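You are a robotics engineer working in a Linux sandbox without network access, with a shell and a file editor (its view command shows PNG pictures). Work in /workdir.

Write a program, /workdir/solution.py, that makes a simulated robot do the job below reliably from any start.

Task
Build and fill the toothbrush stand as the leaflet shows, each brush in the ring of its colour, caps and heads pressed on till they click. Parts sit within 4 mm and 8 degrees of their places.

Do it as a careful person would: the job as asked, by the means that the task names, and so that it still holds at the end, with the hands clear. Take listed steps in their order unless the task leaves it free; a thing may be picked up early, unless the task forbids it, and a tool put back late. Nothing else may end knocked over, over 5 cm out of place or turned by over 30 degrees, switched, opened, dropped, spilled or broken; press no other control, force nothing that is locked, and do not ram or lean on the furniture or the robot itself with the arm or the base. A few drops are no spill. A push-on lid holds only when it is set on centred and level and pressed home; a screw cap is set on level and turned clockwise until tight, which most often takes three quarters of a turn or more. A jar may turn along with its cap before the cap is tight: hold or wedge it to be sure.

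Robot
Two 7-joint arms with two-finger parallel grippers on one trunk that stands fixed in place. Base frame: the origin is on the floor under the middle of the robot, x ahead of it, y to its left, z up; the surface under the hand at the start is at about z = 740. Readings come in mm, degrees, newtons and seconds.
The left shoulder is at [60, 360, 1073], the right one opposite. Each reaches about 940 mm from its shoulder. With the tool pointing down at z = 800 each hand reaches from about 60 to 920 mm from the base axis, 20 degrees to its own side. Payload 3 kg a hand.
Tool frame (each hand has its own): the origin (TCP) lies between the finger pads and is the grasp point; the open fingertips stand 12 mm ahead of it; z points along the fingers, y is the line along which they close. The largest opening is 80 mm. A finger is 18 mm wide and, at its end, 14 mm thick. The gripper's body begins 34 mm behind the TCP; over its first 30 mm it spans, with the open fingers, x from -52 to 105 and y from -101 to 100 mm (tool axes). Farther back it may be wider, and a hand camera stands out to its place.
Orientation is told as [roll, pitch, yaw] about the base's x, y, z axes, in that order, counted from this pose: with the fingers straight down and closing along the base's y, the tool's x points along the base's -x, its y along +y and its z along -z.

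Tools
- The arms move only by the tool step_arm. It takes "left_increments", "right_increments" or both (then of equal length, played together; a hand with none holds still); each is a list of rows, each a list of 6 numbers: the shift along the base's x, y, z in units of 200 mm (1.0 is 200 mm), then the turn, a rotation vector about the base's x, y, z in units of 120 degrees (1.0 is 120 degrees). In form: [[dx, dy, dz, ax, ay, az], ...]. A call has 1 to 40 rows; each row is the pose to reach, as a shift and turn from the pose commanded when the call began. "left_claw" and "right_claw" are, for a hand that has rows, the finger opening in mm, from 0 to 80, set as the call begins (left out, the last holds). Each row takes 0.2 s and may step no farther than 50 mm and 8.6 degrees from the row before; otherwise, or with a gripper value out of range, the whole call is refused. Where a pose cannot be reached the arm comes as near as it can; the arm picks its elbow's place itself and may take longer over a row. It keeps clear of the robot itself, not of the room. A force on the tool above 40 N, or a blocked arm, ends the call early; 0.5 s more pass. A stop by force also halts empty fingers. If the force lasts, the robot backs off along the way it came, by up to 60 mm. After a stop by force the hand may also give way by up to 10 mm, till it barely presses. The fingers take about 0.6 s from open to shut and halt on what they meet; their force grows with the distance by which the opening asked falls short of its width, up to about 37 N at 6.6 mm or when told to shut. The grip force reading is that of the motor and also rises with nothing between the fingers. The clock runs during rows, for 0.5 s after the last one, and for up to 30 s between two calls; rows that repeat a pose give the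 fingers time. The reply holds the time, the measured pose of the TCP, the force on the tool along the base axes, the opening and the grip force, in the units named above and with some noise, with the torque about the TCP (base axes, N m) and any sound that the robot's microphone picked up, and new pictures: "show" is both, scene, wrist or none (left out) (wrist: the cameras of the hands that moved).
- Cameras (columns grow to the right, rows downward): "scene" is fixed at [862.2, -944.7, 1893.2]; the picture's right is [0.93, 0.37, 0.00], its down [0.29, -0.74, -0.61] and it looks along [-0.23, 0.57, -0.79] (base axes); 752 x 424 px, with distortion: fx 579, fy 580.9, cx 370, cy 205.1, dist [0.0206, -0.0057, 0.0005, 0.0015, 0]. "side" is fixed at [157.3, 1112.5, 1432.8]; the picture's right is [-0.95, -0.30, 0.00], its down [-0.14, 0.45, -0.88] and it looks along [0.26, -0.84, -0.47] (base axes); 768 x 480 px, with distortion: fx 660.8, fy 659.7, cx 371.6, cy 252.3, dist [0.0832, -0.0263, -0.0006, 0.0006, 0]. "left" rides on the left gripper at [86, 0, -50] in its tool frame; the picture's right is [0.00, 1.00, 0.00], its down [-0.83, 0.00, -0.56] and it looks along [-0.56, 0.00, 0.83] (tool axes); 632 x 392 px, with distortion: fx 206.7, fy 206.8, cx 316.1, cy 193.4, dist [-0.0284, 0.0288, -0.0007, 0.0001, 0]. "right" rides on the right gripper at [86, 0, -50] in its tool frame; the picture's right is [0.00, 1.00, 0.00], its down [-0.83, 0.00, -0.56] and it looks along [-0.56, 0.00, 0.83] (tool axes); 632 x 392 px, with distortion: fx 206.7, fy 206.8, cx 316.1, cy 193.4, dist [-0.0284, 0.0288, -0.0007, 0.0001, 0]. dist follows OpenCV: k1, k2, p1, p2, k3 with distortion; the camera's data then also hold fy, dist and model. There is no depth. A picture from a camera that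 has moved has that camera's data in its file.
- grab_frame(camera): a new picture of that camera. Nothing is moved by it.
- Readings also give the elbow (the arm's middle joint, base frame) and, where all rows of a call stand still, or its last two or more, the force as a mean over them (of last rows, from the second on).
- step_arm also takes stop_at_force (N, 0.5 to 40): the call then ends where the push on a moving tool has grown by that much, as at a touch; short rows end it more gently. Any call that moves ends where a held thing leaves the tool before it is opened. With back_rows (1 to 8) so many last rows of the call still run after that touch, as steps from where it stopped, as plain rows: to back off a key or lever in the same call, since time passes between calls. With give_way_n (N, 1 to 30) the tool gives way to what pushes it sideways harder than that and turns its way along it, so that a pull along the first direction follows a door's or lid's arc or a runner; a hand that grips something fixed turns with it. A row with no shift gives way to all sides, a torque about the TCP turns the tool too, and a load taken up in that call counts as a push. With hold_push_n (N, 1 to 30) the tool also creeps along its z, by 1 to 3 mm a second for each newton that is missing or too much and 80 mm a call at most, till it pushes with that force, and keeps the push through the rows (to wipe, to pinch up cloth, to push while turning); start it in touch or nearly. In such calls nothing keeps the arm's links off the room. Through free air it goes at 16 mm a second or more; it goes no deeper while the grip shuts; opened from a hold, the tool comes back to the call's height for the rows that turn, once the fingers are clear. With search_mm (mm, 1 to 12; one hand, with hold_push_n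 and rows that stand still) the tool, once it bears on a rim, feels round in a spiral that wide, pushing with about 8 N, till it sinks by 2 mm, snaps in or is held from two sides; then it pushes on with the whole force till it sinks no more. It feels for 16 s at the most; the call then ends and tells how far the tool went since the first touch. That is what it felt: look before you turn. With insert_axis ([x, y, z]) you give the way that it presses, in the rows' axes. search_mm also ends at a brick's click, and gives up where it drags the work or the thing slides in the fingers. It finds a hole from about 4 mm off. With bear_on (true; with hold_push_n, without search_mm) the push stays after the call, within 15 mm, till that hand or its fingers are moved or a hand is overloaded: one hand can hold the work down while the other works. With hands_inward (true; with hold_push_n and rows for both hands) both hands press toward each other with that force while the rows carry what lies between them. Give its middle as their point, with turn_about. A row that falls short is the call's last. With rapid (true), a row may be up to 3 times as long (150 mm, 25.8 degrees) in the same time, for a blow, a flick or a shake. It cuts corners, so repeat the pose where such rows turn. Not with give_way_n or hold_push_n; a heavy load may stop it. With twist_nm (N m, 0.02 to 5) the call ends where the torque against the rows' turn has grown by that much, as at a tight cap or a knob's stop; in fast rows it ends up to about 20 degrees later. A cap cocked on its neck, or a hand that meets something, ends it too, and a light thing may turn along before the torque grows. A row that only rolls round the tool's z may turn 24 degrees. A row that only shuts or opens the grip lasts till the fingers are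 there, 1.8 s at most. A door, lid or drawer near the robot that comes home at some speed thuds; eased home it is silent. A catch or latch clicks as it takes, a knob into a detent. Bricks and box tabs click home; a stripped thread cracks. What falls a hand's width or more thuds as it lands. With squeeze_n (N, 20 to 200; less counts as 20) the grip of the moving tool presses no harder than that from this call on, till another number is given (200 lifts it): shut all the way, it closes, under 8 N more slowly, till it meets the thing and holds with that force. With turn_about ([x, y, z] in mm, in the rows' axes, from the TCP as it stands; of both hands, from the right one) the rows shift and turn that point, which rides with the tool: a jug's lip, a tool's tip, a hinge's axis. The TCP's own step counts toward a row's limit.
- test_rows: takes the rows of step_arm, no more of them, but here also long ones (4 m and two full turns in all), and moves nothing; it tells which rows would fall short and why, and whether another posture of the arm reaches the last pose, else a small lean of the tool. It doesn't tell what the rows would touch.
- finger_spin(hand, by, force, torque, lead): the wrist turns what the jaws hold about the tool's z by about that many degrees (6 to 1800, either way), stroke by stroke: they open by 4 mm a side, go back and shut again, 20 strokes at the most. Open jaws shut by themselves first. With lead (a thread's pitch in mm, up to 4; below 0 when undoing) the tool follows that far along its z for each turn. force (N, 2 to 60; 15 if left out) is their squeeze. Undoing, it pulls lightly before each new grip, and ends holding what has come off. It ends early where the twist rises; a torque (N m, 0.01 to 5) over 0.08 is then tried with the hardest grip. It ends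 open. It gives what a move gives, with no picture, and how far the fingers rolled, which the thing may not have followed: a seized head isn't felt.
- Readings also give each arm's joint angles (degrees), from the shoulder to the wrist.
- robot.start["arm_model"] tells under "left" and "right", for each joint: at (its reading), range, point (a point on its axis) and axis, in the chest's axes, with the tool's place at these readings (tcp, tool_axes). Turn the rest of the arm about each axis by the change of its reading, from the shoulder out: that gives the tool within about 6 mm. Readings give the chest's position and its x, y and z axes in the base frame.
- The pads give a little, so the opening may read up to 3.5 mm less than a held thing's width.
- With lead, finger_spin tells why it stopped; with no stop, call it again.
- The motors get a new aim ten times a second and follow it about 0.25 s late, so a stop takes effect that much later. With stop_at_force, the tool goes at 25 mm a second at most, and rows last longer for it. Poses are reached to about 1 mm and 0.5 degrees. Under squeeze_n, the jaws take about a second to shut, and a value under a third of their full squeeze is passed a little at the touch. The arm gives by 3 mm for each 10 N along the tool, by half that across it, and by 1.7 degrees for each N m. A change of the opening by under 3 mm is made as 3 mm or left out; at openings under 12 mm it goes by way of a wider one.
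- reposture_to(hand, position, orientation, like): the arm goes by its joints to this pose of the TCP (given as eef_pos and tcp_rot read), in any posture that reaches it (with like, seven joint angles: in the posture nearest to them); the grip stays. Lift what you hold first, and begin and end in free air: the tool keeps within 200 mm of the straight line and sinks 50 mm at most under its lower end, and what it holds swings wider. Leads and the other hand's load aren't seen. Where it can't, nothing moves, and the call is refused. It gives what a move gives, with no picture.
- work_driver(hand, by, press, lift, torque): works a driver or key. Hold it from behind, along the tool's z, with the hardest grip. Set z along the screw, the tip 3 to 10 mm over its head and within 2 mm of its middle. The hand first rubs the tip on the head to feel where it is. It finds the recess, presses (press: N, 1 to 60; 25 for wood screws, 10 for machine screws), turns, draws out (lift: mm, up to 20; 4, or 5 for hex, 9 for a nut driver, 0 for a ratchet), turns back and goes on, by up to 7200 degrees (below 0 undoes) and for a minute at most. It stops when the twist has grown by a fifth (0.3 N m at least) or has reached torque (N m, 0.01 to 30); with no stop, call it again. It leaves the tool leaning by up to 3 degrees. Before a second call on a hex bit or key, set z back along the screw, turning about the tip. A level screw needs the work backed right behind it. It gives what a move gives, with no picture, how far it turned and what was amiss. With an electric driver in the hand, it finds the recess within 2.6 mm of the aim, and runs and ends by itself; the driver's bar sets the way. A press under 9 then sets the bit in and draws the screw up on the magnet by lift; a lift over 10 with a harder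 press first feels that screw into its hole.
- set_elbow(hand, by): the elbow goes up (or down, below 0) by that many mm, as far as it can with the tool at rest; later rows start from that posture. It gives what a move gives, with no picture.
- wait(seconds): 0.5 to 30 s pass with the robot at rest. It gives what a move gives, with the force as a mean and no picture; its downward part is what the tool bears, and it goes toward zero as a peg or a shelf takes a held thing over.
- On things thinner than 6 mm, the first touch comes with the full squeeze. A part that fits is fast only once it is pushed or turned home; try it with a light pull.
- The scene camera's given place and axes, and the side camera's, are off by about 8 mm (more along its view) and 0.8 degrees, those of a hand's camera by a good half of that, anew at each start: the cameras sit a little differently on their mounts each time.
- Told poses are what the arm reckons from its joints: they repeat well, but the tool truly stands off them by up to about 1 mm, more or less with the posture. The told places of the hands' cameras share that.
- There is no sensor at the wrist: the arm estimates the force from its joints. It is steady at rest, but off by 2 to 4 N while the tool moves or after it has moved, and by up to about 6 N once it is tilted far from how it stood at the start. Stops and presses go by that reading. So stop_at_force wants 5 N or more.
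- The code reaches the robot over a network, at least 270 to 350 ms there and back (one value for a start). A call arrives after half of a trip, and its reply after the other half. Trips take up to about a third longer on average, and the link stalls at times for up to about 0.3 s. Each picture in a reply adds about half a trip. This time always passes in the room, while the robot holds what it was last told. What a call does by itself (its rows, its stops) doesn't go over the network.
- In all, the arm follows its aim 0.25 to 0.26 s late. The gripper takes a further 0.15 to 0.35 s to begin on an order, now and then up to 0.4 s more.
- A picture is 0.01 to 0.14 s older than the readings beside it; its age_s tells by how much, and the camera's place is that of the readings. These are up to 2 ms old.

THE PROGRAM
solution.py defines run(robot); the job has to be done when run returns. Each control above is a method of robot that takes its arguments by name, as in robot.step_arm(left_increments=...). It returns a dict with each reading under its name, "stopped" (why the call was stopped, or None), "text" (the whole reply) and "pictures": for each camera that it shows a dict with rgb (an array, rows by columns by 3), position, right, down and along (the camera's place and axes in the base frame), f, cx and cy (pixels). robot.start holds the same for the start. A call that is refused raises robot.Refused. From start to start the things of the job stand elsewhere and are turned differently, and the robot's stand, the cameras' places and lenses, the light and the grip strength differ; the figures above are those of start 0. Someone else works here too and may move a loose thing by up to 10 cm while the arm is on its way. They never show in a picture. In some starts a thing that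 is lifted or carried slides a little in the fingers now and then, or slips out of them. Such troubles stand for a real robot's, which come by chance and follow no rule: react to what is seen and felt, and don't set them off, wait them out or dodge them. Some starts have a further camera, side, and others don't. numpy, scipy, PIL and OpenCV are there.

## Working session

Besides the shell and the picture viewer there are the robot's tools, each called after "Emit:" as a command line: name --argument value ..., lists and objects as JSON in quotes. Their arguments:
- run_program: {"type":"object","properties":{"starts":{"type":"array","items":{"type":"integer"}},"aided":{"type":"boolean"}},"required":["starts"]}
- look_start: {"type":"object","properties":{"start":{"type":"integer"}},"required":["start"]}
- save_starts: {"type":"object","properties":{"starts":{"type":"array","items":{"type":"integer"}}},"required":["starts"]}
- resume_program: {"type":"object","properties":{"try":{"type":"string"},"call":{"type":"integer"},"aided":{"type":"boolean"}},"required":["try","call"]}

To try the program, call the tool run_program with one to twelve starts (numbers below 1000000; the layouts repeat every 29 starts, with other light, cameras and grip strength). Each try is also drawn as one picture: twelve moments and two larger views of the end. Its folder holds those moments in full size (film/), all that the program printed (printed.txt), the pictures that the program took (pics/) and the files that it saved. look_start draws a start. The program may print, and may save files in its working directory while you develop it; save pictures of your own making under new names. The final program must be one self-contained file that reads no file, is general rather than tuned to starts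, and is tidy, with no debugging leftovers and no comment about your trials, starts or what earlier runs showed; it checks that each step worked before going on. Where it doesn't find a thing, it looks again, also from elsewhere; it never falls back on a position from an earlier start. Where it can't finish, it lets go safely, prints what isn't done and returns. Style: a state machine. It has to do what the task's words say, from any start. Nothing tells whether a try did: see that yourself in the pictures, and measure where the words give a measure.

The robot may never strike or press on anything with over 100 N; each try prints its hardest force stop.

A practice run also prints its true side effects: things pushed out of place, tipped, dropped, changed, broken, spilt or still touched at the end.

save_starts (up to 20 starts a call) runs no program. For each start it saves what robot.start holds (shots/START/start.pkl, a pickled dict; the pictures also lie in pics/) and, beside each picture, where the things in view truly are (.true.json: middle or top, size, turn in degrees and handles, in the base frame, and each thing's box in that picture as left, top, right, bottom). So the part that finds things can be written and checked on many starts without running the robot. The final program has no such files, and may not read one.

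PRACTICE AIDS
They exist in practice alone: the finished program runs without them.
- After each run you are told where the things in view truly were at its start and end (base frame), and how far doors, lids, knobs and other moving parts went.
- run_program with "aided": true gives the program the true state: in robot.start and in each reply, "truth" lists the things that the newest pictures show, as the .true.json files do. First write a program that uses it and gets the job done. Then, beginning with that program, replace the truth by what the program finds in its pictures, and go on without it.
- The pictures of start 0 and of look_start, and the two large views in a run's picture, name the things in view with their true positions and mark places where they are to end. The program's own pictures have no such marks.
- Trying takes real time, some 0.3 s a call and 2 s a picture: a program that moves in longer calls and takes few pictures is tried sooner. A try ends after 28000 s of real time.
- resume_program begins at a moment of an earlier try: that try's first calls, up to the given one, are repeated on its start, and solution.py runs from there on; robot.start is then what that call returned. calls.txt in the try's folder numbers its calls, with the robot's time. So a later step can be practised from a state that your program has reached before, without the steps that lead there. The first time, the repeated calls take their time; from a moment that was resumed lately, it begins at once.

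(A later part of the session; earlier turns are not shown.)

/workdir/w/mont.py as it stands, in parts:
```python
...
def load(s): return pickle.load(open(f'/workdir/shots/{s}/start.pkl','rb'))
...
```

View /workdir/w/m0.png

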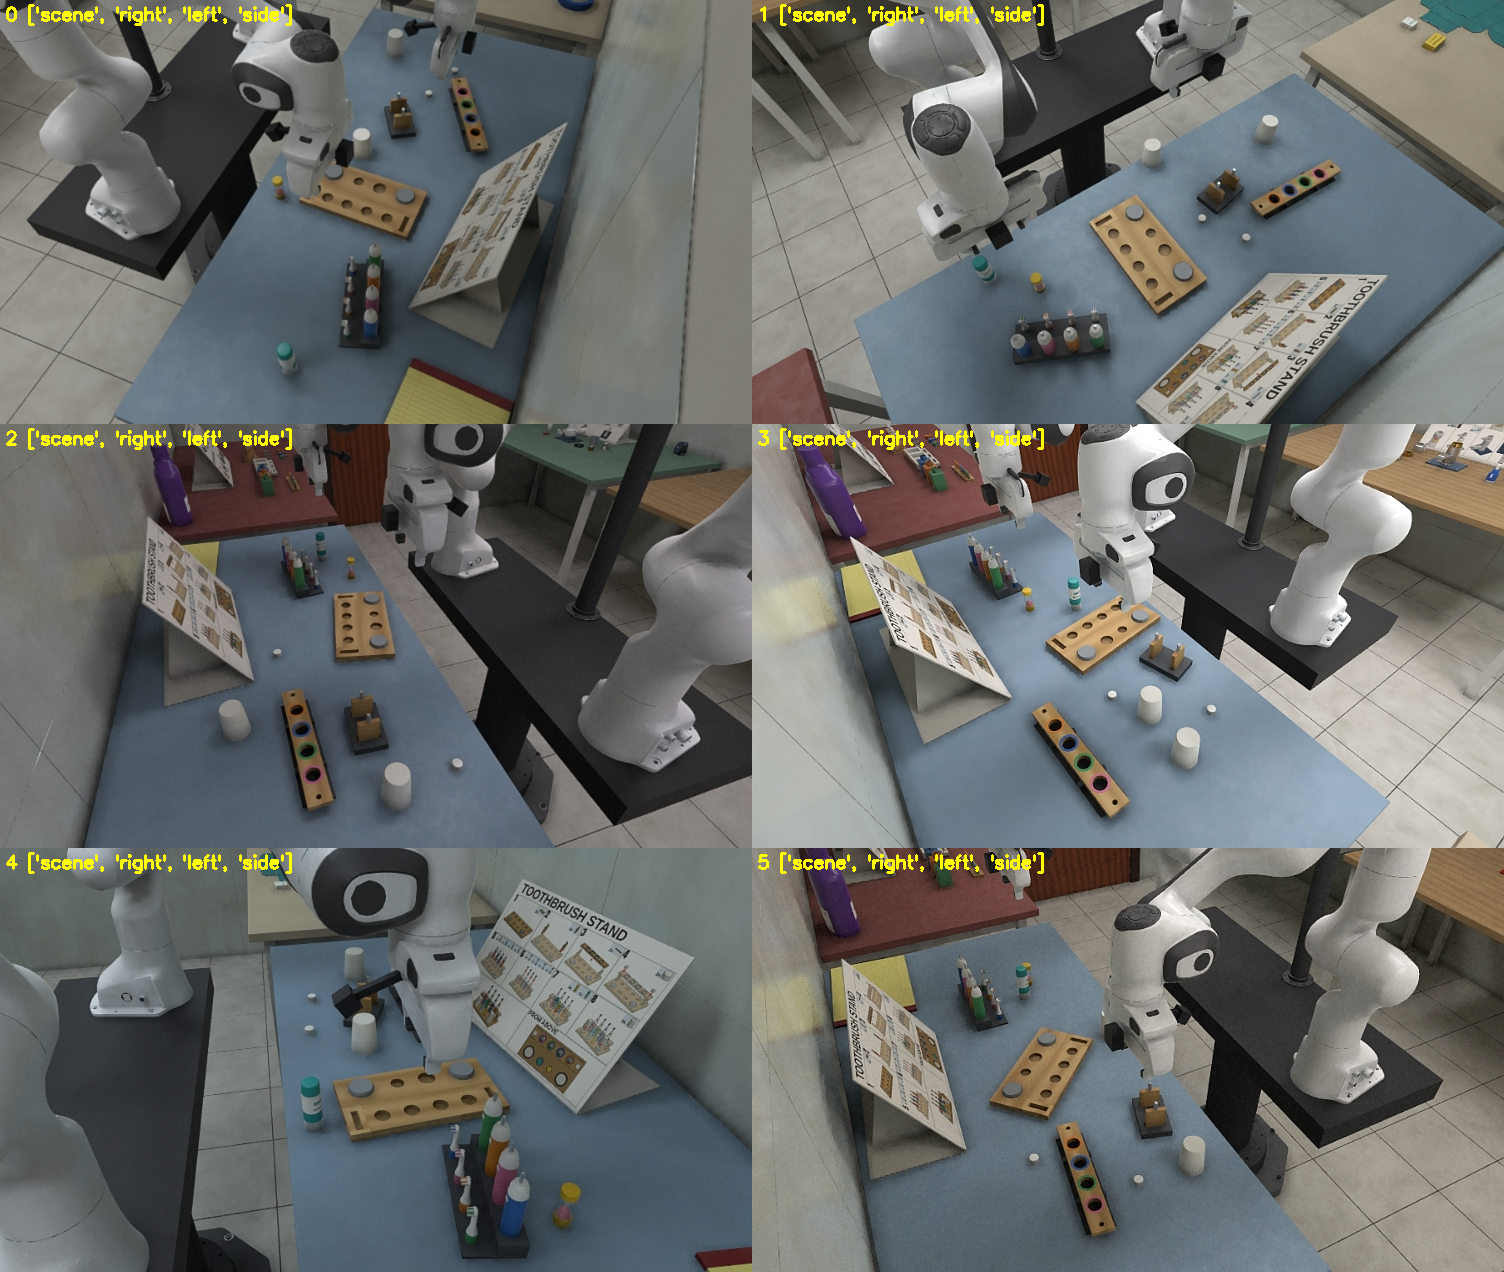

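View /workdir/w/m6.png

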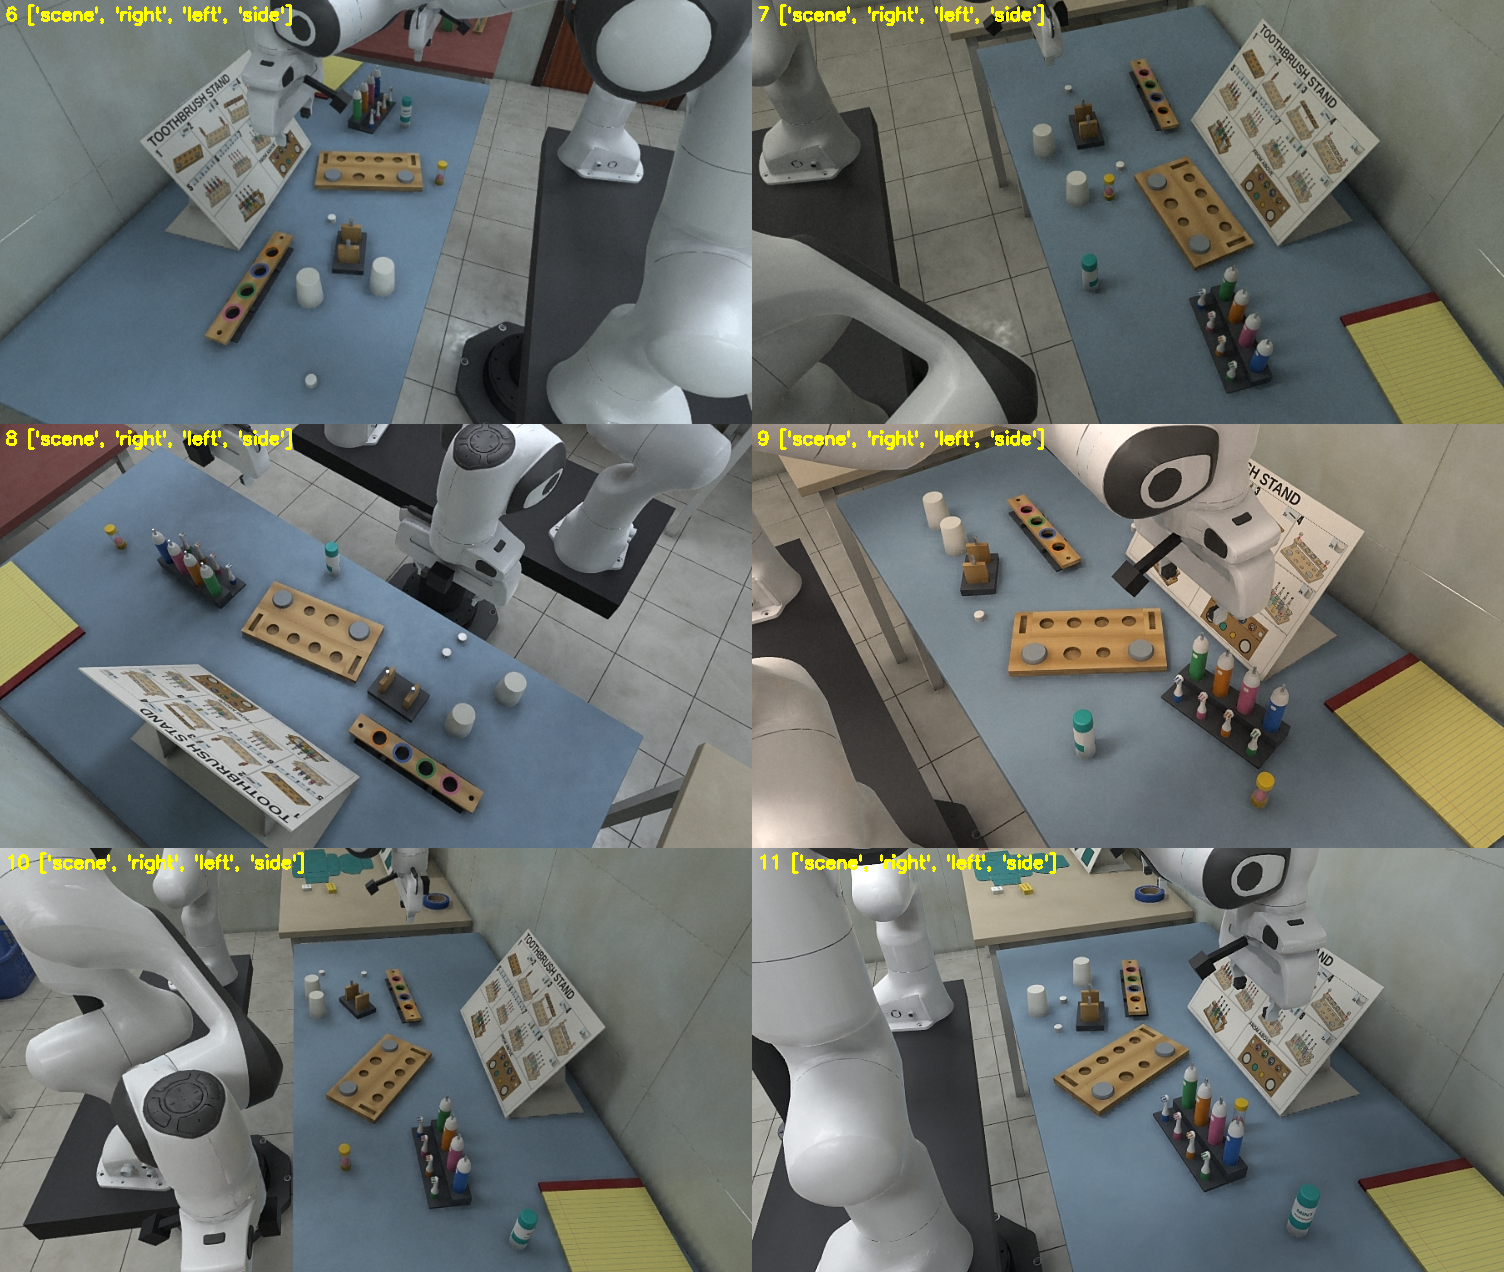

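```bash
cd /workdir; cat > w/lay.py <<'E'
import json,glob,numpy as np
def truth(s):
    T={}
    for f in glob.glob(f'/workdir/shots/{s}/pics/*.true.json'):
        for t in json.load(open(f))['things']:
            T[(t['name'],tuple(t['centre']))]=t
    return list(T.values())
if __name__=='__main__':
  for s in range(29):
    T=truth(s)
    T.sort(key=lambda t:t['name'])
    def sh(n): return ''.join(w[0] for w in n.split())
    print(s,' '.join(f"{sh(t['name'])}({t['centre'][0]:.0f},{t['centre'][1]:.0f}{(',%d'%t['yaw']) if t['name'] in('bamboo base','side board','brush shelf','pink brush handle') else ''})" for t in T if 'head' not in t['name'] and (not 'handle' in t['name'] or 'pink' in t['name'] or 'green' in t['name'])))
  S=set()
  for s in range(29):
    for t in truth(s): S.add((t['name'],tuple(t['size']),tuple(t['foot_top_z'])))
  for x in sorted(S): print(x)
E
python3 w/lay.py
```

```text
0 bb(531,-144,178) bs(695,221,-62) gbh(633,-331) pc(608,388) pc(568,267) pbh(663,-426,-72) rc(414,411) rc(471,-1) st(337,-209) sb(513,161,-60) sb(543,109,-60) td(549,-594)
1 bb(608,-175,180) bs(690,252,-94) gbh(724,-388) pc(618,-4) pc(721,48) pbh(678,-477,-117) rc(510,321) rc(394,5) st(545,-428) sb(582,115,-82) sb(591,56,-82) td(456,-512)
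2 bb(446,-136,-103) bs(666,204,-89) gbh(575,-346) pc(682,-86) pc(403,333) pbh(584,-446,-85) rc(791,118) rc(531,352) st(405,-389) sb(542,229,-94) sb(538,169,-94) td(469,-537)
3 bb(495,81,-170) bs(742,352,-87) gbh(654,-239) pc(600,267) pc(447,423) pbh(658,-339,-88) rc(559,350) rc(565,469) st(614,-123) sb(426,285,-72) sb(444,228,-72) td(506,-53)
4 bb(556,-119,-176) bs(628,178,-88) gbh(622,-272) pc(387,137) pc(407,273) pbh(605,-371,-100) rc(491,61) rc(524,373) st(682,-404) sb(527,211,-114) sb(502,156,-114) td(366,-152)
5 bb(649,54,45) bs(689,385,-98) gbh(732,-197) pc(762,295) pc(593,438) pbh(731,-297,-91) rc(442,-12) rc(476,447) st(559,-322) sb(495,327,-106) sb(479,269,-106) td(591,-265)
6 bb(615,-74,-161) bs(713,359,-89) gbh(728,-280) pc(640,126) pc(520,498) pbh(721,-380,-94) rc(467,263) rc(597,340) st(426,-103) sb(552,237,-74) sb(569,179,-74) td(588,-330)
7 bb(808,-97,-84) bs(870,286,-93) gbh(776,-328) pc(704,81) pc(668,388) pbh(769,-428,-94) rc(582,25) rc(550,195) st(650,3) sb(667,252,-95) sb(662,192,-95) td(538,-205)
8 bb(627,-29,-79) bs(738,311,-88) gbh(686,-262) pc(500,238) pc(449,247) pbh(685,-362,-91) rc(620,341) rc(504,389) st(719,-559) sb(639,238,-90) sb(639,178,-90) td(472,-92)
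9 bb(521,-140,-33) bs(610,185,-93) gbh(625,-326) pc(794,87) pc(385,37) pbh(646,-424,-78) rc(437,260) rc(442,368) st(561,-549) sb(454,171,-121) sb(423,119,-121) td(395,-329)
10 bb(548,-186,-131) bs(662,148,-86) gbh(657,-387) pc(416,325) pc(558,299) pbh(655,-487,-91) rc(395,107) rc(384,198) st(434,-444) sb(505,153,-64) sb(531,99,-64) td(740,-645)
11 bb(481,-24,28) bs(603,281,-104) gbh(560,-196) pc(372,164) pc(411,288) pbh(570,-295,-84) rc(483,371) rc(340,260) st(638,-258) sb(469,221,-106) sb(452,163,-106) td(625,-483)
12 bb(514,63,-90) bs(616,381,-106) gbh(616,-176) pc(441,406) pc(312,101) pbh(624,-275,-85) rc(387,556) rc(356,244) st(380,-2) sb(485,347,-78) sb(498,288,-78) td(401,-112)
13 bb(675,-23,178) bs(780,292,-96) gbh(728,-170) pc(472,135) pc(606,135) pbh(736,-270,-86) rc(634,508) rc(604,409) st(543,-172) sb(606,294,-114) sb(581,239,-114) td(462,-16)
14 bb(509,-2,-95) bs(603,304,-81) gbh(649,-254) pc(399,110) pc(503,389) pbh(646,-354,-92) rc(353,-109) rc(359,184) st(388,-254) sb(448,316,-91) sb(447,256,-91) td(361,-436)
15 bb(698,-125,-85) bs(739,266,-88) gbh(814,-359) pc(522,252) pc(568,205) pbh(801,-458,-97) rc(449,129) rc(486,38) st(619,-392) sb(650,185,-90) sb(650,125,-90) td(490,-131)
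16 bb(487,18,-4) bs(680,361,-99) gbh(709,-221) pc(391,141) pc(766,165) pbh(725,-320,-80) rc(697,71) rc(440,277) st(581,-120) sb(553,267,-93) sb(550,208,-93) td(466,-271)
17 bb(652,15,-74) bs(803,401,-78) gbh(787,-221) pc(455,285) pc(567,392) pbh(782,-321,-93) rc(558,268) rc(494,420) st(506,-281) sb(649,361,-87) sb(652,302,-87) td(533,-341)
18 bb(574,8,171) bs(715,342,-87) gbh(667,-179) pc(500,599) pc(496,496) pbh(665,-279,-91) rc(491,186) rc(453,329) st(531,-123) sb(589,400,-118) sb(561,347,-118) td(471,-212)
19 bb(709,-100,-110) bs(741,210,-85) gbh(720,-377) pc(508,205) pc(608,351) pbh(725,-477,-88) rc(517,120) rc(589,265) st(577,-325) sb(617,165,-84) sb(623,106,-84) td(514,-48)
20 bb(724,8,80) bs(768,352,-84) gbh(828,-273) pc(486,277) pc(496,144) pbh(800,-370,-106) rc(569,-76) rc(512,84) st(703,-173) sb(581,301,-77) sb(594,242,-77) td(601,-215)
21 bb(638,72,-95) bs(721,396,-90) gbh(672,-148) pc(775,166) pc(460,333) pbh(659,-247,-98) rc(577,528) rc(465,146) st(511,-171) sb(567,385,-90) sb(567,325,-90) td(494,43)
22 bb(418,-14,-90) bs(579,404,-63) gbh(581,-158) pc(535,168) pc(257,379) pbh(614,-252,-71) rc(342,182) rc(280,311) st(562,-38) sb(428,384,-85) sb(434,324,-85) td(357,-280)
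23 bb(551,21,-70) bs(776,345,-76) gbh(734,-233) pc(715,60) pc(492,230) pbh(732,-333,-91) rc(541,328) rc(436,367) st(423,-190) sb(655,301,-110) sb(635,245,-110) td(611,-376)
24 bb(630,-47,2) bs(768,284,-90) gbh(699,-203) pc(925,289) pc(739,79) pbh(679,-301,-102) rc(505,251) rc(645,334) st(775,-278) sb(595,187,-87) sb(598,127,-87) td(772,-171)
25 bb(612,-35,168) bs(711,324,-95) gbh(753,-182) pc(796,397) pc(443,444) pbh(770,-281,-80) rc(518,552) rc(486,127) st(525,-206) sb(566,374,-96) sb(559,314,-96) td(496,-366)
26 bb(517,24,-94) bs(787,395,-89) gbh(701,-218) pc(572,503) pc(631,459) pbh(707,-318,-87) rc(767,124) rc(465,234) st(778,-262) sb(624,365,-111) sb(602,309,-111) td(726,-28)
27 bb(598,-36,-67) bs(826,252,-94) gbh(729,-340) pc(591,354) pc(634,403) pbh(700,-435,-107) rc(790,32) rc(564,438) st(564,-245) sb(693,259,-120) sb(663,207,-120) td(497,-320)
28 bb(683,-32,-83) bs(782,319,-100) gbh(835,-274) pc(824,149) pc(516,176) pbh(813,-371,-103) rc(493,94) rc(575,223) st(690,-328) sb(665,267,-80) sb(675,208,-80) td(596,-362)
('bamboo base', (280.0, 144.0, 27.0), (740.0, 767.0))
('blue brush handle', (26.0, 26.0, 128.0), (746.0, 874.0))
('brush shelf', (272.0, 44.0, 10.0), (757.0, 767.0))
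('green brush handle', (26.0, 26.0, 128.0), (746.0, 874.0))
('green brush head', (15.0, 18.0, 64.0), (746.0, 809.0))
('orange brush handle', (26.0, 26.0, 128.0), (746.0, 874.0))
('pin cap', (20.0, 20.0, 14.0), (740.0, 754.0))
('pink brush handle', (26.0, 26.0, 128.0), (746.0, 874.0))
('pink brush head', (15.0, 18.0, 64.0), (746.0, 809.0))
('rinsing cup', (54.0, 54.0, 70.0), (740.0, 810.0))
('sand timer', (24.0, 24.0, 68.0), (740.0, 808.0))
('side board', (10.0, 44.0, 78.0), (745.0, 823.0))
('toothpaste dispenser', (31.0, 31.0, 98.0), (740.0, 838.0))
```

```bash
cd /workdir; cat > w/geo.py <<'E'
import pickle, json, glob, numpy as np, cv2
def load(s): return pickle.load(open(f'/workdir/shots/{s}/start.pkl','rb'))
def K(p): return np.array([[p['f'],0,p['cx']],[0,p.get('fy',p['f']),p['cy']],[0,0,1.]])
def Rc(p): return np.array([p['right'],p['down'],p['along']],float)
def proj(p,X):
    X=np.asarray(X,float); c=(X-np.array(p['position']))@Rc(p).T
    x=c[...,0]/c[...,2]; y=c[...,1]/c[...,2]; k1,k2,p1,p2,k3=p['dist']; r2=x*x+y*y
    d=1+k1*r2+k2*r2*r2+k3*r2**3
    xd=x*d+2*p1*x*y+p2*(r2+2*x*x); yd=y*d+p1*(r2+2*y*y)+2*p2*x*y
    return np.stack([p['f']*xd+p['cx'],p.get('fy',p['f'])*yd+p['cy']],-1)
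def ray(p,uv):
    uv=np.asarray(uv,float).reshape(-1,1,2)
    n=cv2.undistortPointsIter(uv,K(p),np.array(p['dist'],float),None,None,(3,50,1e-9)).reshape(-1,2)
    d=np.c_[n,np.ones(len(n))]@Rc(p); return d/np.linalg.norm(d,axis=1,keepdims=True)
def onz(p,uv,z):
    d=ray(p,uv); o=np.array(p['position']); return o+d*((z-o[2])/d[:,2:3])
def tri(obs):
    A=np.zeros((3,3));b=np.zeros(3)
    for p,uv in obs:
        d=ray(p,uv)[0]; M=np.eye(3)-np.outer(d,d); A+=M; b+=M@np.array(p['position'])
    return np.linalg.solve(A,b)
def plane_view(p,o,ex,ey,w,h,res):
    u=(np.arange(int(w/res))+.5)*res; v=(np.arange(int(h/res))+.5)*res
    X=np.array(o)+u[None,:,None]*np.array(ex)+v[:,None,None]*np.array(ey)
    m=proj(p,X).astype(np.float32)
    return cv2.remap(p['rgb'],m[...,0],m[...,1],cv2.INTER_CUBIC)
def save(n,rgb): cv2.imwrite(n,rgb[:,:,::-1])
def truth(s):
    T={}
    for f in glob.glob(f'/workdir/shots/{s}/pics/*.true.json'):
        for t in json.load(open(f))['things']:
            T[(t['name'],tuple(t['centre']))]=t
    return list(T.values())
E
cd w; python3 -c "
from geo import *
d=load(7); P=d['pictures']
print(onz(P['scene'],[(1280-752,246),(1192-752,121)],745))
d=load(0); P=d['pictures']
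print(onz(P['scene'],[(411,305),(480,180)],745))
print(tri([(P['scene'],(566,123)),(P['side'],(171,136))]))
print(onz(P['side'],[(245,265)],745))
save('a.png',np.vstack([cv2.resize(load(4)['pictures']['scene']['rgb'][20:280,460:720],None,fx=4,fy=4,interpolation=cv2.INTER_CUBIC)]))
"
```

```text
[[ 915.65837195 -236.751455    745.        ]
 [ 892.75581085  174.84387538  745.        ]]
[[ 722.69169928 -348.49089972  745.        ]
 [ 770.30714781   56.44541314  745.        ]]
[ 915.45917471   30.76788985 1020.81292722]
[[783.36465921  20.53390861 745.        ]]
```

View /workdir/w/a.png

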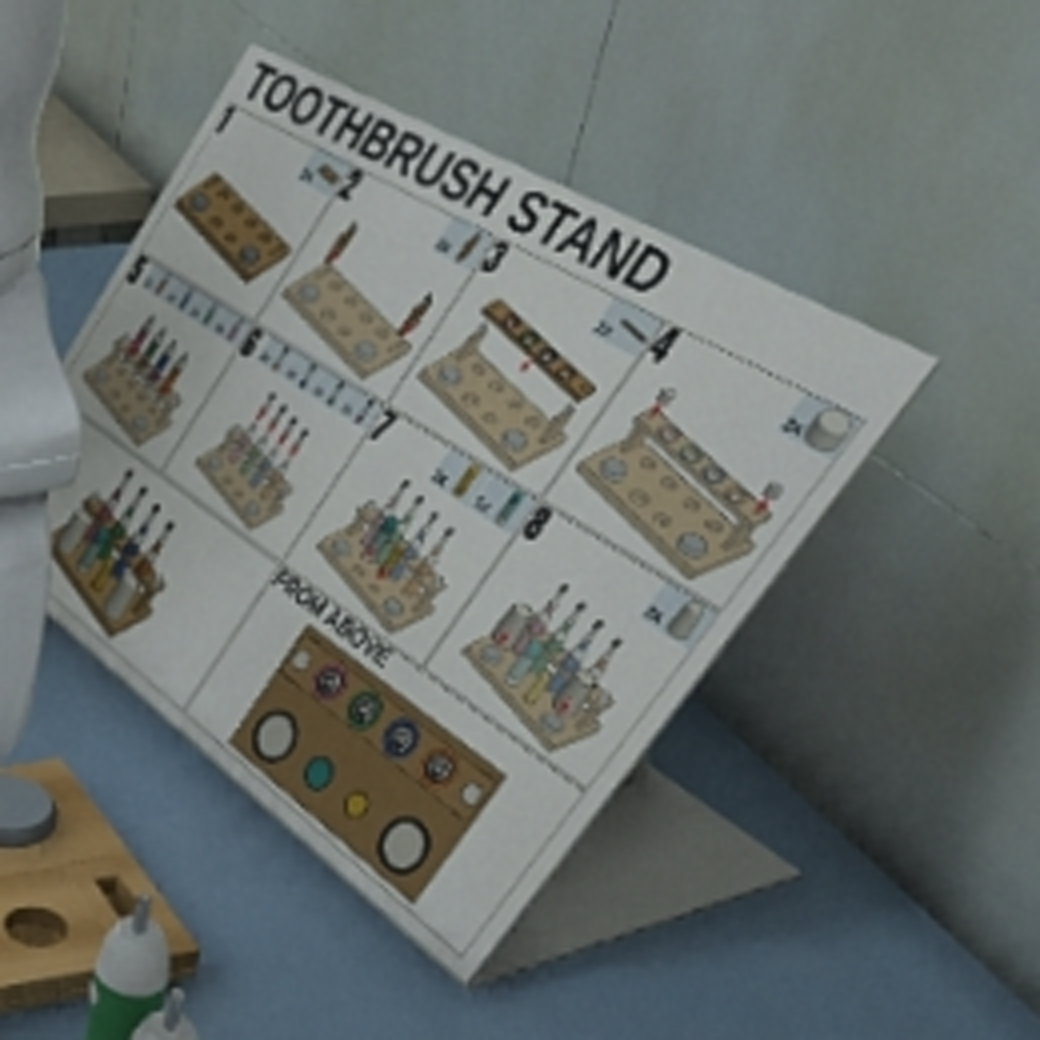

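```bash
cd /workdir; cat > w/exp_head.py <<'E'
import numpy as np, cv2, pickle, time
from scipy.spatial.transform import Rotation as Rot
R0=np.diag([-1.,1,-1])
def rpy(r,p,y): return Rot.from_euler('xyz',[r,p,y],degrees=True).as_matrix()@R0
CAMP=np.array([86.,0,-50]); 
class X:
    def __init__(s,robot):
        s.r=robot; s.last=robot.start; s.n=0
        s.cmd={h:s.meas(h) for h in('left','right')}
    def meas(s,h): return np.array(s.last[h+'_eef_pos'],float), rpy(*s.last[h+'_tcp_rot'])
    def go(s,h,p,R,claw=None,step=45,show='none',hold=0,**kw):
        p0,Ra=s.cmd[h]; p=np.array(p,float)
        rv=Rot.from_matrix(R@Ra.T).as_rotvec(degrees=True); d=p-p0
        n=int(max(1,np.ceil(np.linalg.norm(d)/step),np.ceil(np.linalg.norm(rv)/8.4)))
        rows=[list(np.r_[d*k/n/200,rv*k/n/120]) for k in range(1,n+1)]
        rows+=[rows[-1]]*hold
        a={h+'_increments':[[float(v) for v in r] for r in rows]}
        if claw is not None: a[h+'_claw']=claw
        s.last=s.r.step_arm(show=show,**a,**kw)
        s.cmd[h]=(p,R)
        m=s.meas(h)
        print('go',h,np.round(p,1),'err',np.round(m[0]-p,2),np.round(Rot.from_matrix(m[1]@R.T).as_rotvec(degrees=True),2),'F',s.last[h+'_wrist_force'],'w',s.last[h+'_width'],s.last[h+'_grasp_force'],'stop',s.last['stopped'],'t',s.last['t'],s.last[h+'_joint angles'])
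        if s.last['stopped']: s.cmd[h]=m; print(s.last['text'])
        return s.last
    def snap(s,c,name):
        r=s.r.grab_frame(camera=c)
        pickle.dump(r,open(name+'.pkl','wb'))
        return r
E
cat w/exp_head.py > solution.py; cat >> solution.py <<'E'
def run(robot):
    x=X(robot)
    print(robot.start.keys())
    o=np.array([723,-348,745.]); ex=np.array([60,368,0.]); ex/=np.linalg.norm(ex)
    hz=np.array([ex[1],-ex[0],0]); up=hz*0.5+np.array([0,0,.866]); n=np.cross(ex,up); n*=-np.sign(n[0])
    yaw=np.degrees(np.arctan2(hz[1],hz[0]))
    R=rpy(0,-26,yaw)
    x.go('left',[500,350,1050],rpy(0,0,0))
    k=0
    for (u,v,dd) in [(190,190,260),(60,250,160),(150,250,160),(240,250,160),(330,250,160),(330,170,160),(240,170,160),(150,170,160),(60,170,160),(100,150,175),(280,150,175)]:
        c=o+ex*u+up*v+n*dd
        p=c-R@CAMP
        x.go('right',p,R); r=x.snap('right',f'leaf{k}'); k+=1
    print(r['text']); print(r.keys())
    x.go('right',[520,-250,1020],rpy(0,0,0))
    # base
    x.go('right',[560,-144,900],rpy(0,0,0)); x.snap('right','base0')
    x.go('right',[540,-144,850],rpy(0,20,0)); x.snap('right','base1')
    x.go('right',[540,-250,950],rpy(0,0,0))
    x.go('right',[560,-430,900],rpy(0,0,18)); x.snap('right','rack0')
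    x.go('right',[540,-450,860],rpy(0,-20,18)); x.snap('right','rack1')
    x.go('right',[540,-450,1000],rpy(0,0,0))
    x.go('left',[500,135,900],rpy(0,0,0)); x.snap('left','board0')
    x.go('left',[510,135,860],rpy(0,0,30)); x.snap('left','board1')
    x.go('left',[660,220,880],rpy(0,0,28)); x.snap('left','shelf0')
    x.go('left',[660,200,830],rpy(0,0,28)); x.snap('left','shelf1')
    x.go('left',[660,220,980],rpy(0,0,28))
E
```

```text
(no output)
```

Emit:
run_program --starts '[0]' --aided true

```text
start 0: the program ran to its end; ended at 52 s after 43 calls; force stops 0; side effects: none; picture: runs/003_start0/film.png
truly, at the start (base frame, mm): bamboo base middle [531.0, -144.0, 753.0], turned 178.0 degrees; side board middle [513.0, 161.0, 784.0], turned -60.0 degrees; rinsing cup middle [414.0, 411.0, 775.0], turned 20.0 degrees; side board middle [543.0, 109.0, 784.0], turned -60.0 degrees; rinsing cup middle [471.0, -1.0, 775.0], turned -146.0 degrees; brush shelf middle [695.0, 221.0, 762.0], turned -62.0 degrees; pink brush handle middle [663.0, -426.0, 810.0], turned -72.0 degrees; green brush handle middle [633.0, -331.0, 810.0], turned -72.0 degrees; blue brush handle middle [678.0, -474.0, 810.0], turned -72.0 degrees; orange brush handle middle [648.0, -378.0, 810.0], turned -72.0 degrees; toothpaste dispenser middle [549.0, -594.0, 789.0], turned -152.0 degrees; sand timer middle [337.0, -209.0, 774.0], turned 138.0 degrees; pin cap middle [608.0, 388.0, 747.0], turned 129.0 degrees; pin cap middle [568.0, 267.0, 747.0], turned -47.0 degrees; pink brush head middle [600.0, -394.0, 778.0], turned -72.0 degrees; green brush head middle [630.0, -489.0, 778.0], turned -72.0 degrees
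truly, at the end (base frame, mm): bamboo base middle [531.0, -144.0, 753.0], turned 178.0 degrees; side board middle [513.0, 161.0, 784.0], turned -60.0 degrees; rinsing cup middle [414.0, 411.0, 775.0], turned 20.0 degrees; side board middle [543.0, 109.0, 784.0], turned -60.0 degrees; rinsing cup middle [471.0, -1.0, 775.0], turned -146.0 degrees; brush shelf middle [695.0, 221.0, 762.0], turned -62.0 degrees; pink brush handle middle [663.0, -426.0, 810.0], turned -72.0 degrees; green brush handle middle [633.0, -331.0, 810.0], turned -72.0 degrees; blue brush handle middle [678.0, -474.0, 810.0], turned -72.0 degrees; orange brush handle middle [648.0, -378.0, 810.0], turned -72.0 degrees; toothpaste dispenser middle [549.0, -594.0, 789.0], turned -152.0 degrees; sand timer middle [337.0, -209.0, 774.0], turned 138.0 degrees; pin cap middle [608.0, 388.0, 747.0], turned 129.0 degrees; pin cap middle [568.0, 267.0, 747.0], turned -47.0 degrees; pink brush head middle [600.0, -394.0, 778.0], turned -72.0 degrees; green brush head middle [630.0, -489.0, 778.0], turned -72.0 degrees
stop None t 18.5 [7.3, 31.6, 5.6, 97.6, -25.3, 28.4, 40.6]
go right [ 777.7 -296.1  965. ] err [-0.91  0.73  0.02] [ 0.07 -0.11  0.1 ] F [0.7, 0.7, -0.9] w 79.9 0.0 stop None t 20.3 [-1.0, 27.0, 6.4, 105.7, -22.2, 23.3, 31.9]
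go right [ 761.5 -253.   955.2] err [-0.66 -1.25  0.54] [-0.12 -0.18 -0.18] F [0.1, -0.8, -1.6] w 79.9 0.0 stop None t 21.9 [4.4, 26.3, 4.3, 107.9, -25.4, 22.6, 38.7]
go right [790.4 -75.3 955.2] err [ 0.47 -0.2  -0.16] [-0.18  0.03 -0.23] F [0.4, 0.3, -1.8] w 79.9 0.1 stop None t 24.0 [20.1, 39.6, 3.3, 84.6, -27.0, 36.4, 50.9]
taken
dict_keys(['stopped', 'text', 'taken', 'truth', 'pictures'])
go right [ 520. -250. 1020.] err [-0.3  0.2  0.1] [ 0.2 -0.2 -0.2] F [1.7, 1.2, -0.8] w 79.9 0.0 stop None t 26.9 [3.5, -9.5, 9.7, 137.3, 2.3, 51.7, 11.9]
go right [ 560. -144.  900.] err [-0.2 -0.3 -0.1] [-0.  -0.2 -0.1] F [-0.5, -0.3, 0.0] w 79.9 0.0 stop None t 29.2 [9.3, 14.3, 14.0, 128.4, -5.7, 37.6, 27.5]
go right [ 540. -144.  850.] err [ 0.1 -0.5  0.4] [ 0.09 -0.2  -0.13] F [-0.1, -0.2, 0.9] w 79.9 0.0 stop None t 31.8 [5.2, 25.7, 17.5, 117.6, -0.1, 56.1, 22.3]
go right [ 540. -250.  950.] err [-0.1  0.2 -0.6] [0.1 0.  0. ] F [1.2, 0.9, -1.2] w 79.9 0.0 stop None t 33.9 [-1.3, 0.8, 14.2, 137.5, -0.1, 41.7, 13.0]
go right [ 560. -430.  900.] err [-0.2 -0.1 -0.2] [ 0.13  0.25 -0.  ] F [-0.2, 1.3, -1.1] w 79.9 0.1 stop None t 35.8 [-12.7, 8.6, 4.6, 136.1, -1.1, 35.5, -25.2]
go right [ 540. -450.  860.] err [ 0.2 -0.5  0.3] [ 0.03 -0.1   0.2 ] F [1.0, -0.2, 0.8] w 79.9 0.0 stop None t 37.7 [-30.5, 11.8, 23.7, 146.9, 44.3, 5.8, -69.7]
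go right [ 540. -450. 1000.] err [ 0.5  0.8 -0.8] [-0.2 -0.3 -0.1] F [-0.1, 0.0, -0.9] w 79.9 0.2 stop None t 40.5 [-18.2, -4.9, 7.7, 135.8, 0.8, 48.7, -10.9]
go left [500. 135. 900.] err [1.  0.5 0.6] [0.  0.1 0. ] F [-0.1, 0.1, -0.2] w 79.9 0.0 stop None t 43.3 [18.0, 7.1, 8.8, 138.2, -1.9, 34.8, 28.3]
go left [510. 135. 860.] err [ 0.5  0.  -0.3] [ 0.07  0.27 -0.3 ] F [0.4, 1.2, 1.2] w 79.9 0.0 stop None t 46.1 [21.2, 13.8, 5.1, 136.6, -2.4, 29.9, 57.9]
go left [660. 220. 880.] err [ 0.4 -0.3  1.1] [-0.05  0.31 -0.  ] F [0.5, 1.2, -1.1] w 79.9 0.0 stop None t 48.1 [11.5, 26.1, 1.7, 112.2, -0.9, 42.0, 41.7]
go left [660. 200. 830.] err [-0.2  0.1  0.2] [ 0.13  0.18 -0.  ] F [-0.5, 1.0, 0.4] w 79.9 0.1 stop None t 49.8 [13.4, 32.3, 1.6, 111.1, -1.5, 36.9, 44.0]
go left [660. 220. 980.] err [-0.5  0.1 -0.6] [0.04 0.14 0.1 ] F [0.5, 1.0, 0.3] w 79.9 0.1 stop None t 51.8 [11.8, 17.0, 1.5, 109.8, -0.5, 53.4, 41.5]
```

```bash
cd /workdir; ls runs/003_start0 runs/003_start0/pics; head -c 2500 runs/003_start0/printed.txt; cat runs/003_start0/calls.txt | head; cd w; python3 -c "
from geo import *
import pickle
ims=[]
for k in range(11):
    r=pickle.load(open(f'../runs/003_start0/leaf{k}.pkl','rb')); ims.append(r['pictures']['right']['rgb'][::-1,::-1])
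save('a.png',cv2.resize(ims[0],None,fx=2.5,fy=2.5,interpolation=cv2.INTER_CUBIC))
print(r['truth'])
"
```

```text
runs/003_start0:
base0.pkl
base1.pkl
board0.pkl
board1.pkl
calls.txt
film
film.png
leaf0.pkl
leaf1.pkl
leaf10.pkl
leaf2.pkl
leaf3.pkl
leaf4.pkl
leaf5.pkl
leaf6.pkl
leaf7.pkl
leaf8.pkl
leaf9.pkl
pics
printed.txt
rack0.pkl
rack1.pkl
shelf0.pkl
shelf1.pkl
solution.py

runs/003_start0/pics:
000_left.json
000_left.png
000_right.json
000_right.png
000_scene.json
000_scene.png
000_side.json
000_side.png
004_right.json
004_right.png
006_right.json
006_right.png
008_right.json
008_right.png
011_right.json
011_right.png
013_right.json
013_right.png
015_right.json
015_right.png
018_right.json
018_right.png
020_right.json
020_right.png
022_right.json
022_right.png
025_right.json
025_right.png
027_right.json
027_right.png
031_right.json
031_right.png
033_right.json
033_right.png
037_right.json
037_right.png
039_right.json
039_right.png
043_left.json
043_left.png
045_left.json
045_left.png
047_left.json
047_left.png
050_left.json
050_left.png
dict_keys(['stopped', 'text', 't', 'left_eef_pos', 'left_tcp_rot', 'left_wrist_force', 'left_moment', 'left_width', 'left_grasp_force', 'left_joint angles', 'left_elbow', 'right_eef_pos', 'right_tcp_rot', 'right_wrist_force', 'right_moment', 'right_width', 'right_grasp_force', 'right_joint angles', 'right_elbow', 'chest position', 'chest axes', 'truth', 'pictures', 'arm_model'])
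go left [ 500.  350. 1050.] err [ 1.1 -0.8  0.1] [ 0.   0.1 -0.1] F [0.8, 0.4, -0.2] w 79.9 0.1 stop None t 2.9 [6.9, -16.9, -5.3, 140.1, -1.9, 56.8, 2.8]
go right [ 723.  -155.5 1032.3] err [-0.63  0.8   0.1 ] [-0.12 -0.18  0.12] F [0.6, 0.3, -1.1] w 79.9 0.0 stop None t 5.1 [10.3, 17.9, 8.7, 108.0, -26.8, 33.5, 47.0]
go right [ 817.2 -302.6 1034.3] err [-0.19 -0.43  0.04] [ 0.07 -0.11  0.2 ] F [1.1, 1.1, 0.2] w 79.9 0.1 stop None t 7.2 [-2.4, 28.2, 8.5, 93.2, -17.3, 34.4, 25.5]
go right [ 831.7 -213.7 1034.3] err [-0.38 -0.36  0.44] [-0.12 -0.18  0.02] F [-0.3, -0.7, -1.3] w 79.9 0.0 stop None t 9.1 [6.3, 33.4, 7.0, 84.2, -20.6, 39.5, 33.9]
go right [ 846.2 -124.9 1034.3] err [ 0.34 -0.49  0.44] [-0.18  0.03 -0.23] F [-0.3, 0.0, -1.6] w 79.9 0.0 stop None t 10.7 [14.2, 42.0, 6.3, 69.3, -22.0, 47.4, 39.4]
go right [ 860.6  -36.1 1034.3] err [-0.44 -0.32  0.74] [-0.02 -0.1  -0.04] F [-0.4, 0.2, -2.2] w 79.9 0.1 stop None t 12.9 [22.4, 59.0, 5.5, 39.5, -21.6, 61.0, 40.7]
go right [821.2 -29.6 965. ] err [ 0.14 -0.05  0.52] [-0.05 -0.3  -0.04] F [2.1, -0.1, -1.0] w 79.9 0.1 stop None t 14.8 [23.1, 48.8, 3.7, 67.1, -25.1, 44.5, 49.3]
go right [ 806.7 -118.5  965. ] err [ 0.12 -0.63  0.32] [-0.02 -0.1  -0.04] F [0.9, 0.0, -1.6] w 79.9 0.0 stop None t 16.8 [14.7, 38.6, 5.6, 85.3, -26.9, 35.6, 46.8]
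go right [ 792.2 -207.3  965. ] err [-0.4   0.2   0.42] [ 0.06 -0.21  0.1 ] F [0.8, 0.7, -1.7] w 79.9 0.0 stop None t 18.5 [7.3, 31.6, 5.6, 97.6, -25.3, 28.4, 40.6]
go right [ 777.7 -296.1  965. ] err [-0.91  0.73  0.02] [ 0.07 -0.11  0.1 ] F [0.7, 0.7, -0.9] w 79.9 0.0 stop None t 20.3 [-1.0, 27.0, 6.4, 105.7, -22.2, 23.3, 31.9]
go right [ 761.5 -253.   955.2] err [-0.66 -1.25  0.54] [-0.12 -0.18 -0.18] F [0.1, -0.8, -1.6] w 79.9 0.0 stop None t 21.9 [4.4, 26.3, 4.3, 107.9, -25.4, 22.6, 38.7]
go right [790.4 -75.3 955.2] err [ 0.47 -0.2  -0.16] [-0.18  0.03 -0.23] F [0.4, 0.3, -1.8] w 79.9 0.1 stop None t 24.0 [20.1, 39.6, 3.3, 84.6, -27.0, 36.4, 50.9]
taken
dict_keys(['stopped', 'text', 'taken', 'truth', 'pictures'])
go right [ 520. -250. 1020.] err [-0.3  0.2  0.1] [ 0.2 -0.2 -0.2] F [1.7,1 2.9 s step_arm
2 5.1 s step_arm
3 5.4 s grab_frame
4 7.2 s step_arm
5 7.5 s grab_frame
6 9.1 s step_arm
7 9.4 s grab_frame
8 10.7 s step_arm
9 11.0 s grab_frame
10 12.9 s step_arm
[{'name': 'bamboo base', 'centre': [531.0, -144.0, 753.0], 'size': [280.0, 144.0, 27.0], 'yaw': 178.0, 'tilt': 0, 'foot_top_z': [740.0, 767.0]}, {'name': 'side board', 'centre': [513.0, 161.0, 784.0], 'size': [10.0, 44.0, 78.0], 'yaw': -60.0, 'tilt': 0, 'foot_top_z': [745.0, 823.0]}, {'name': 'rinsing cup', 'centre': [414.0, 411.0, 775.0], 'size': [54.0, 54.0, 70.0], 'yaw': 20.0, 'tilt': 0, 'foot_top_z': [740.0, 810.0]}, {'name': 'side board', 'centre': [543.0, 109.0, 784.0], 'size': [10.0, 44.0, 78.0], 'yaw': -60.0, 'tilt': 0, 'foot_top_z': [745.0, 823.0]}, {'name': 'rinsing cup', 'centre': [471.0, -1.0, 775.0], 'size': [54.0, 54.0, 70.0], 'yaw': -146.0, 'tilt': 0, 'foot_top_z': [740.0, 810.0]}, {'name': 'brush shelf', 'centre': [695.0, 221.0, 762.0], 'size': [272.0, 44.0, 10.0], 'yaw': -62.0, 'tilt': 0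, 'foot_top_z': [757.0, 767.0]}, {'name': 'pink brush handle', 'centre': [663.0, -426.0, 810.0], 'size': [26.0, 26.0, 128.0], 'yaw': -72.0, 'tilt': 0, 'foot_top_z': [746.0, 874.0]}, {'name': 'green brush handle', 'centre': [633.0, -331.0, 810.0], 'size': [26.0, 26.0, 128.0], 'yaw': -72.0, 'tilt': 0, 'foot_top_z': [746.0, 874.0]}, {'name': 'blue brush handle', 'centre': [678.0, -474.0, 810.0], 'size': [26.0, 26.0, 128.0], 'yaw': -72.0, 'tilt': 0, 'foot_top_z': [746.0, 874.0]}, {'name': 'orange brush handle', 'centre': [648.0, -378.0, 810.0], 'size': [26.0, 26.0, 128.0], 'yaw': -72.0, 'tilt': 0, 'foot_top_z': [746.0, 874.0]}, {'name': 'toothpaste dispenser', 'centre': [549.0, -594.0, 789.0], 'size': [31.0, 31.0, 98.0], 'yaw': -152.0, 'tilt': 0, 'foot_top_z': [740.0, 838.0]}, {'name': 'sand timer', 'centre': [337.0, -209.0, 774.0], 'size': [24.0, 24.0, 68.0], 'yaw': 138.0, 'tilt': 0, 'foot_top_z': [740.0, 808.0]}, {'name': 'pin cap', 'centre': [608.0, 388.0, 747.0], 'size': [20.0, 20.0, 14.0], 'yaw': 129.0, 'tilt': 0, 'foot_top_z': [740.0, 754.0]}, {'name': 'pin cap', 'centre': [568.0, 267.0, 747.0], 'size': [20.0, 20.0, 14.0], 'yaw': -47.0, 'tilt': 0, 'foot_top_z': [740.0, 754.0]}, {'name': 'pink brush head', 'centre': [600.0, -394.0, 778.0], 'size': [15.0, 18.0, 64.0], 'yaw': -72.0, 'tilt': 0, 'foot_top_z': [746.0, 809.0]}, {'name': 'green brush head', 'centre': [630.0, -489.0, 778.0], 'size': [15.0, 18.0, 64.0], 'yaw': -72.0, 'tilt': 0, 'foot_top_z': [746.0, 809.0]}]
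```

View /workdir/w/a.png

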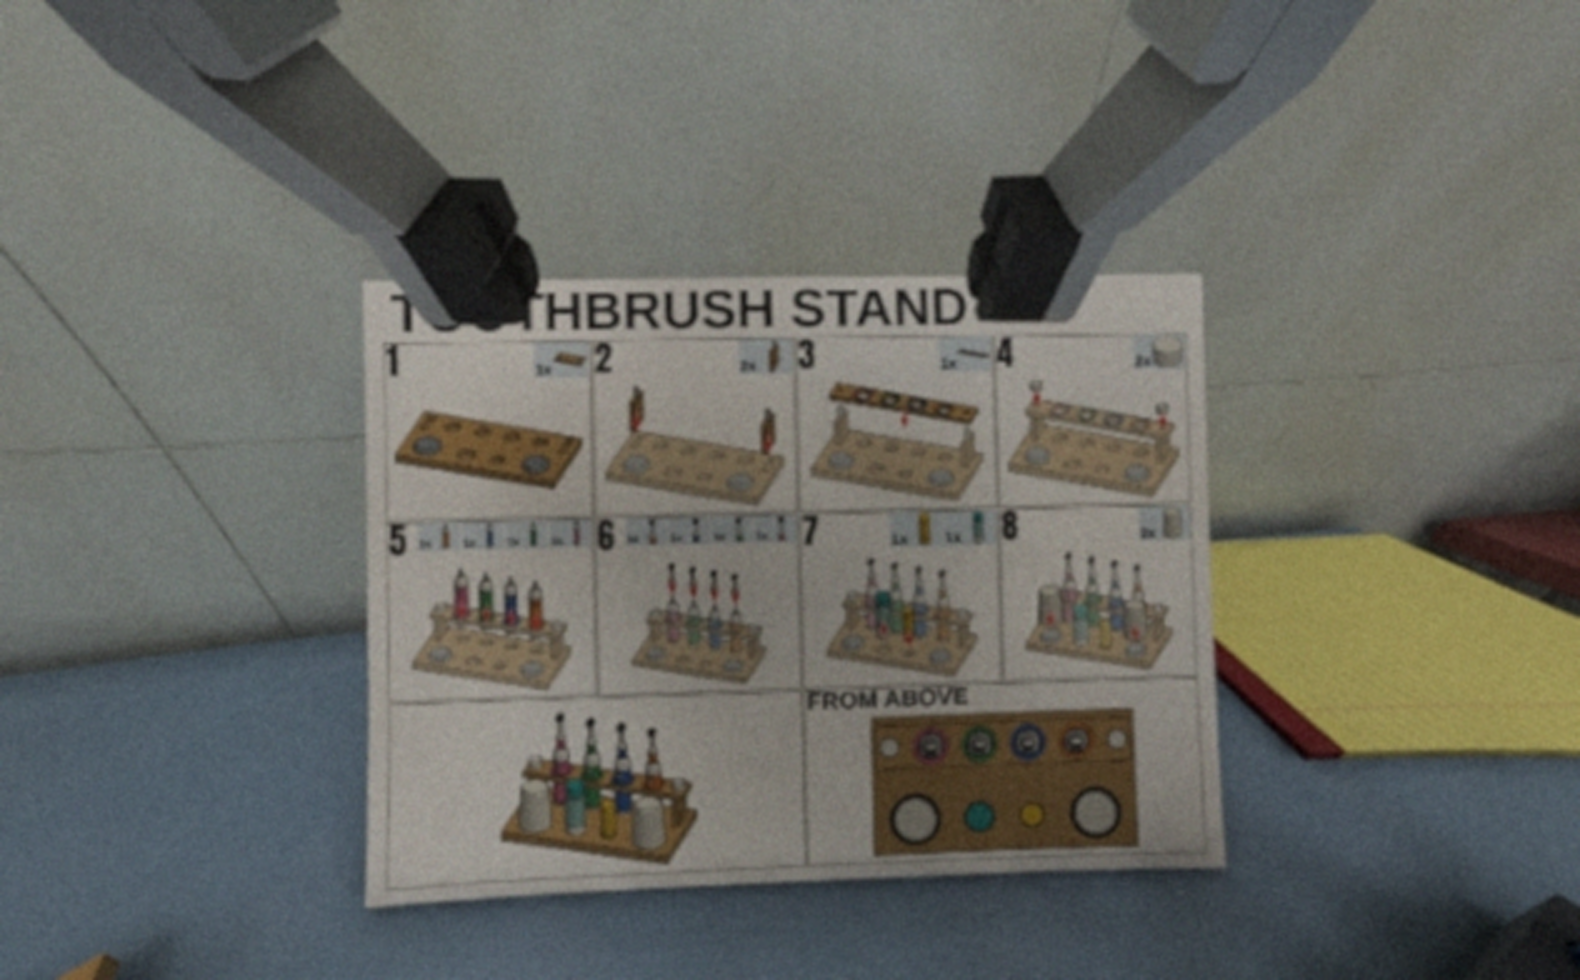

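```bash
cd /workdir/w; python3 -c "
from geo import *
import pickle
ims=[]
for k in range(11):
    r=pickle.load(open(f'../runs/003_start0/leaf{k}.pkl','rb')); ims.append(r['pictures']['right']['rgb'][::-1,::-1])
def up(im,f=3): return np.clip(cv2.resize(im,None,fx=f,fy=f,interpolation=cv2.INTER_CUBIC)*1.4,0,255).astype(np.uint8)
save('a.png',up(ims[9][100:392,60:572]))
save('b.png',up(ims[10][100:392,60:572]))
def L(n,c): return pickle.load(open(f'../runs/003_start0/{n}.pkl','rb'))['pictures'][c]['rgb']
save('c.png',cv2.resize(np.vstack([np.hstack([L('base0','right'),L('base1','right')]),np.hstack([L('rack0','right'),L('rack1','right')])]),None,fx=1.5,fy=1.5,interpolation=cv2.INTER_CUBIC))
save('d.png',cv2.resize(np.vstack([np.hstack([L('board0','left'),L('board1','left')]),np.hstack([L('shelf0','left'),L('shelf1','left')])]),None,fx=1.5,fy=1.5,interpolation=cv2.INTER_CUBIC))
"
```

```text
(no output)
```

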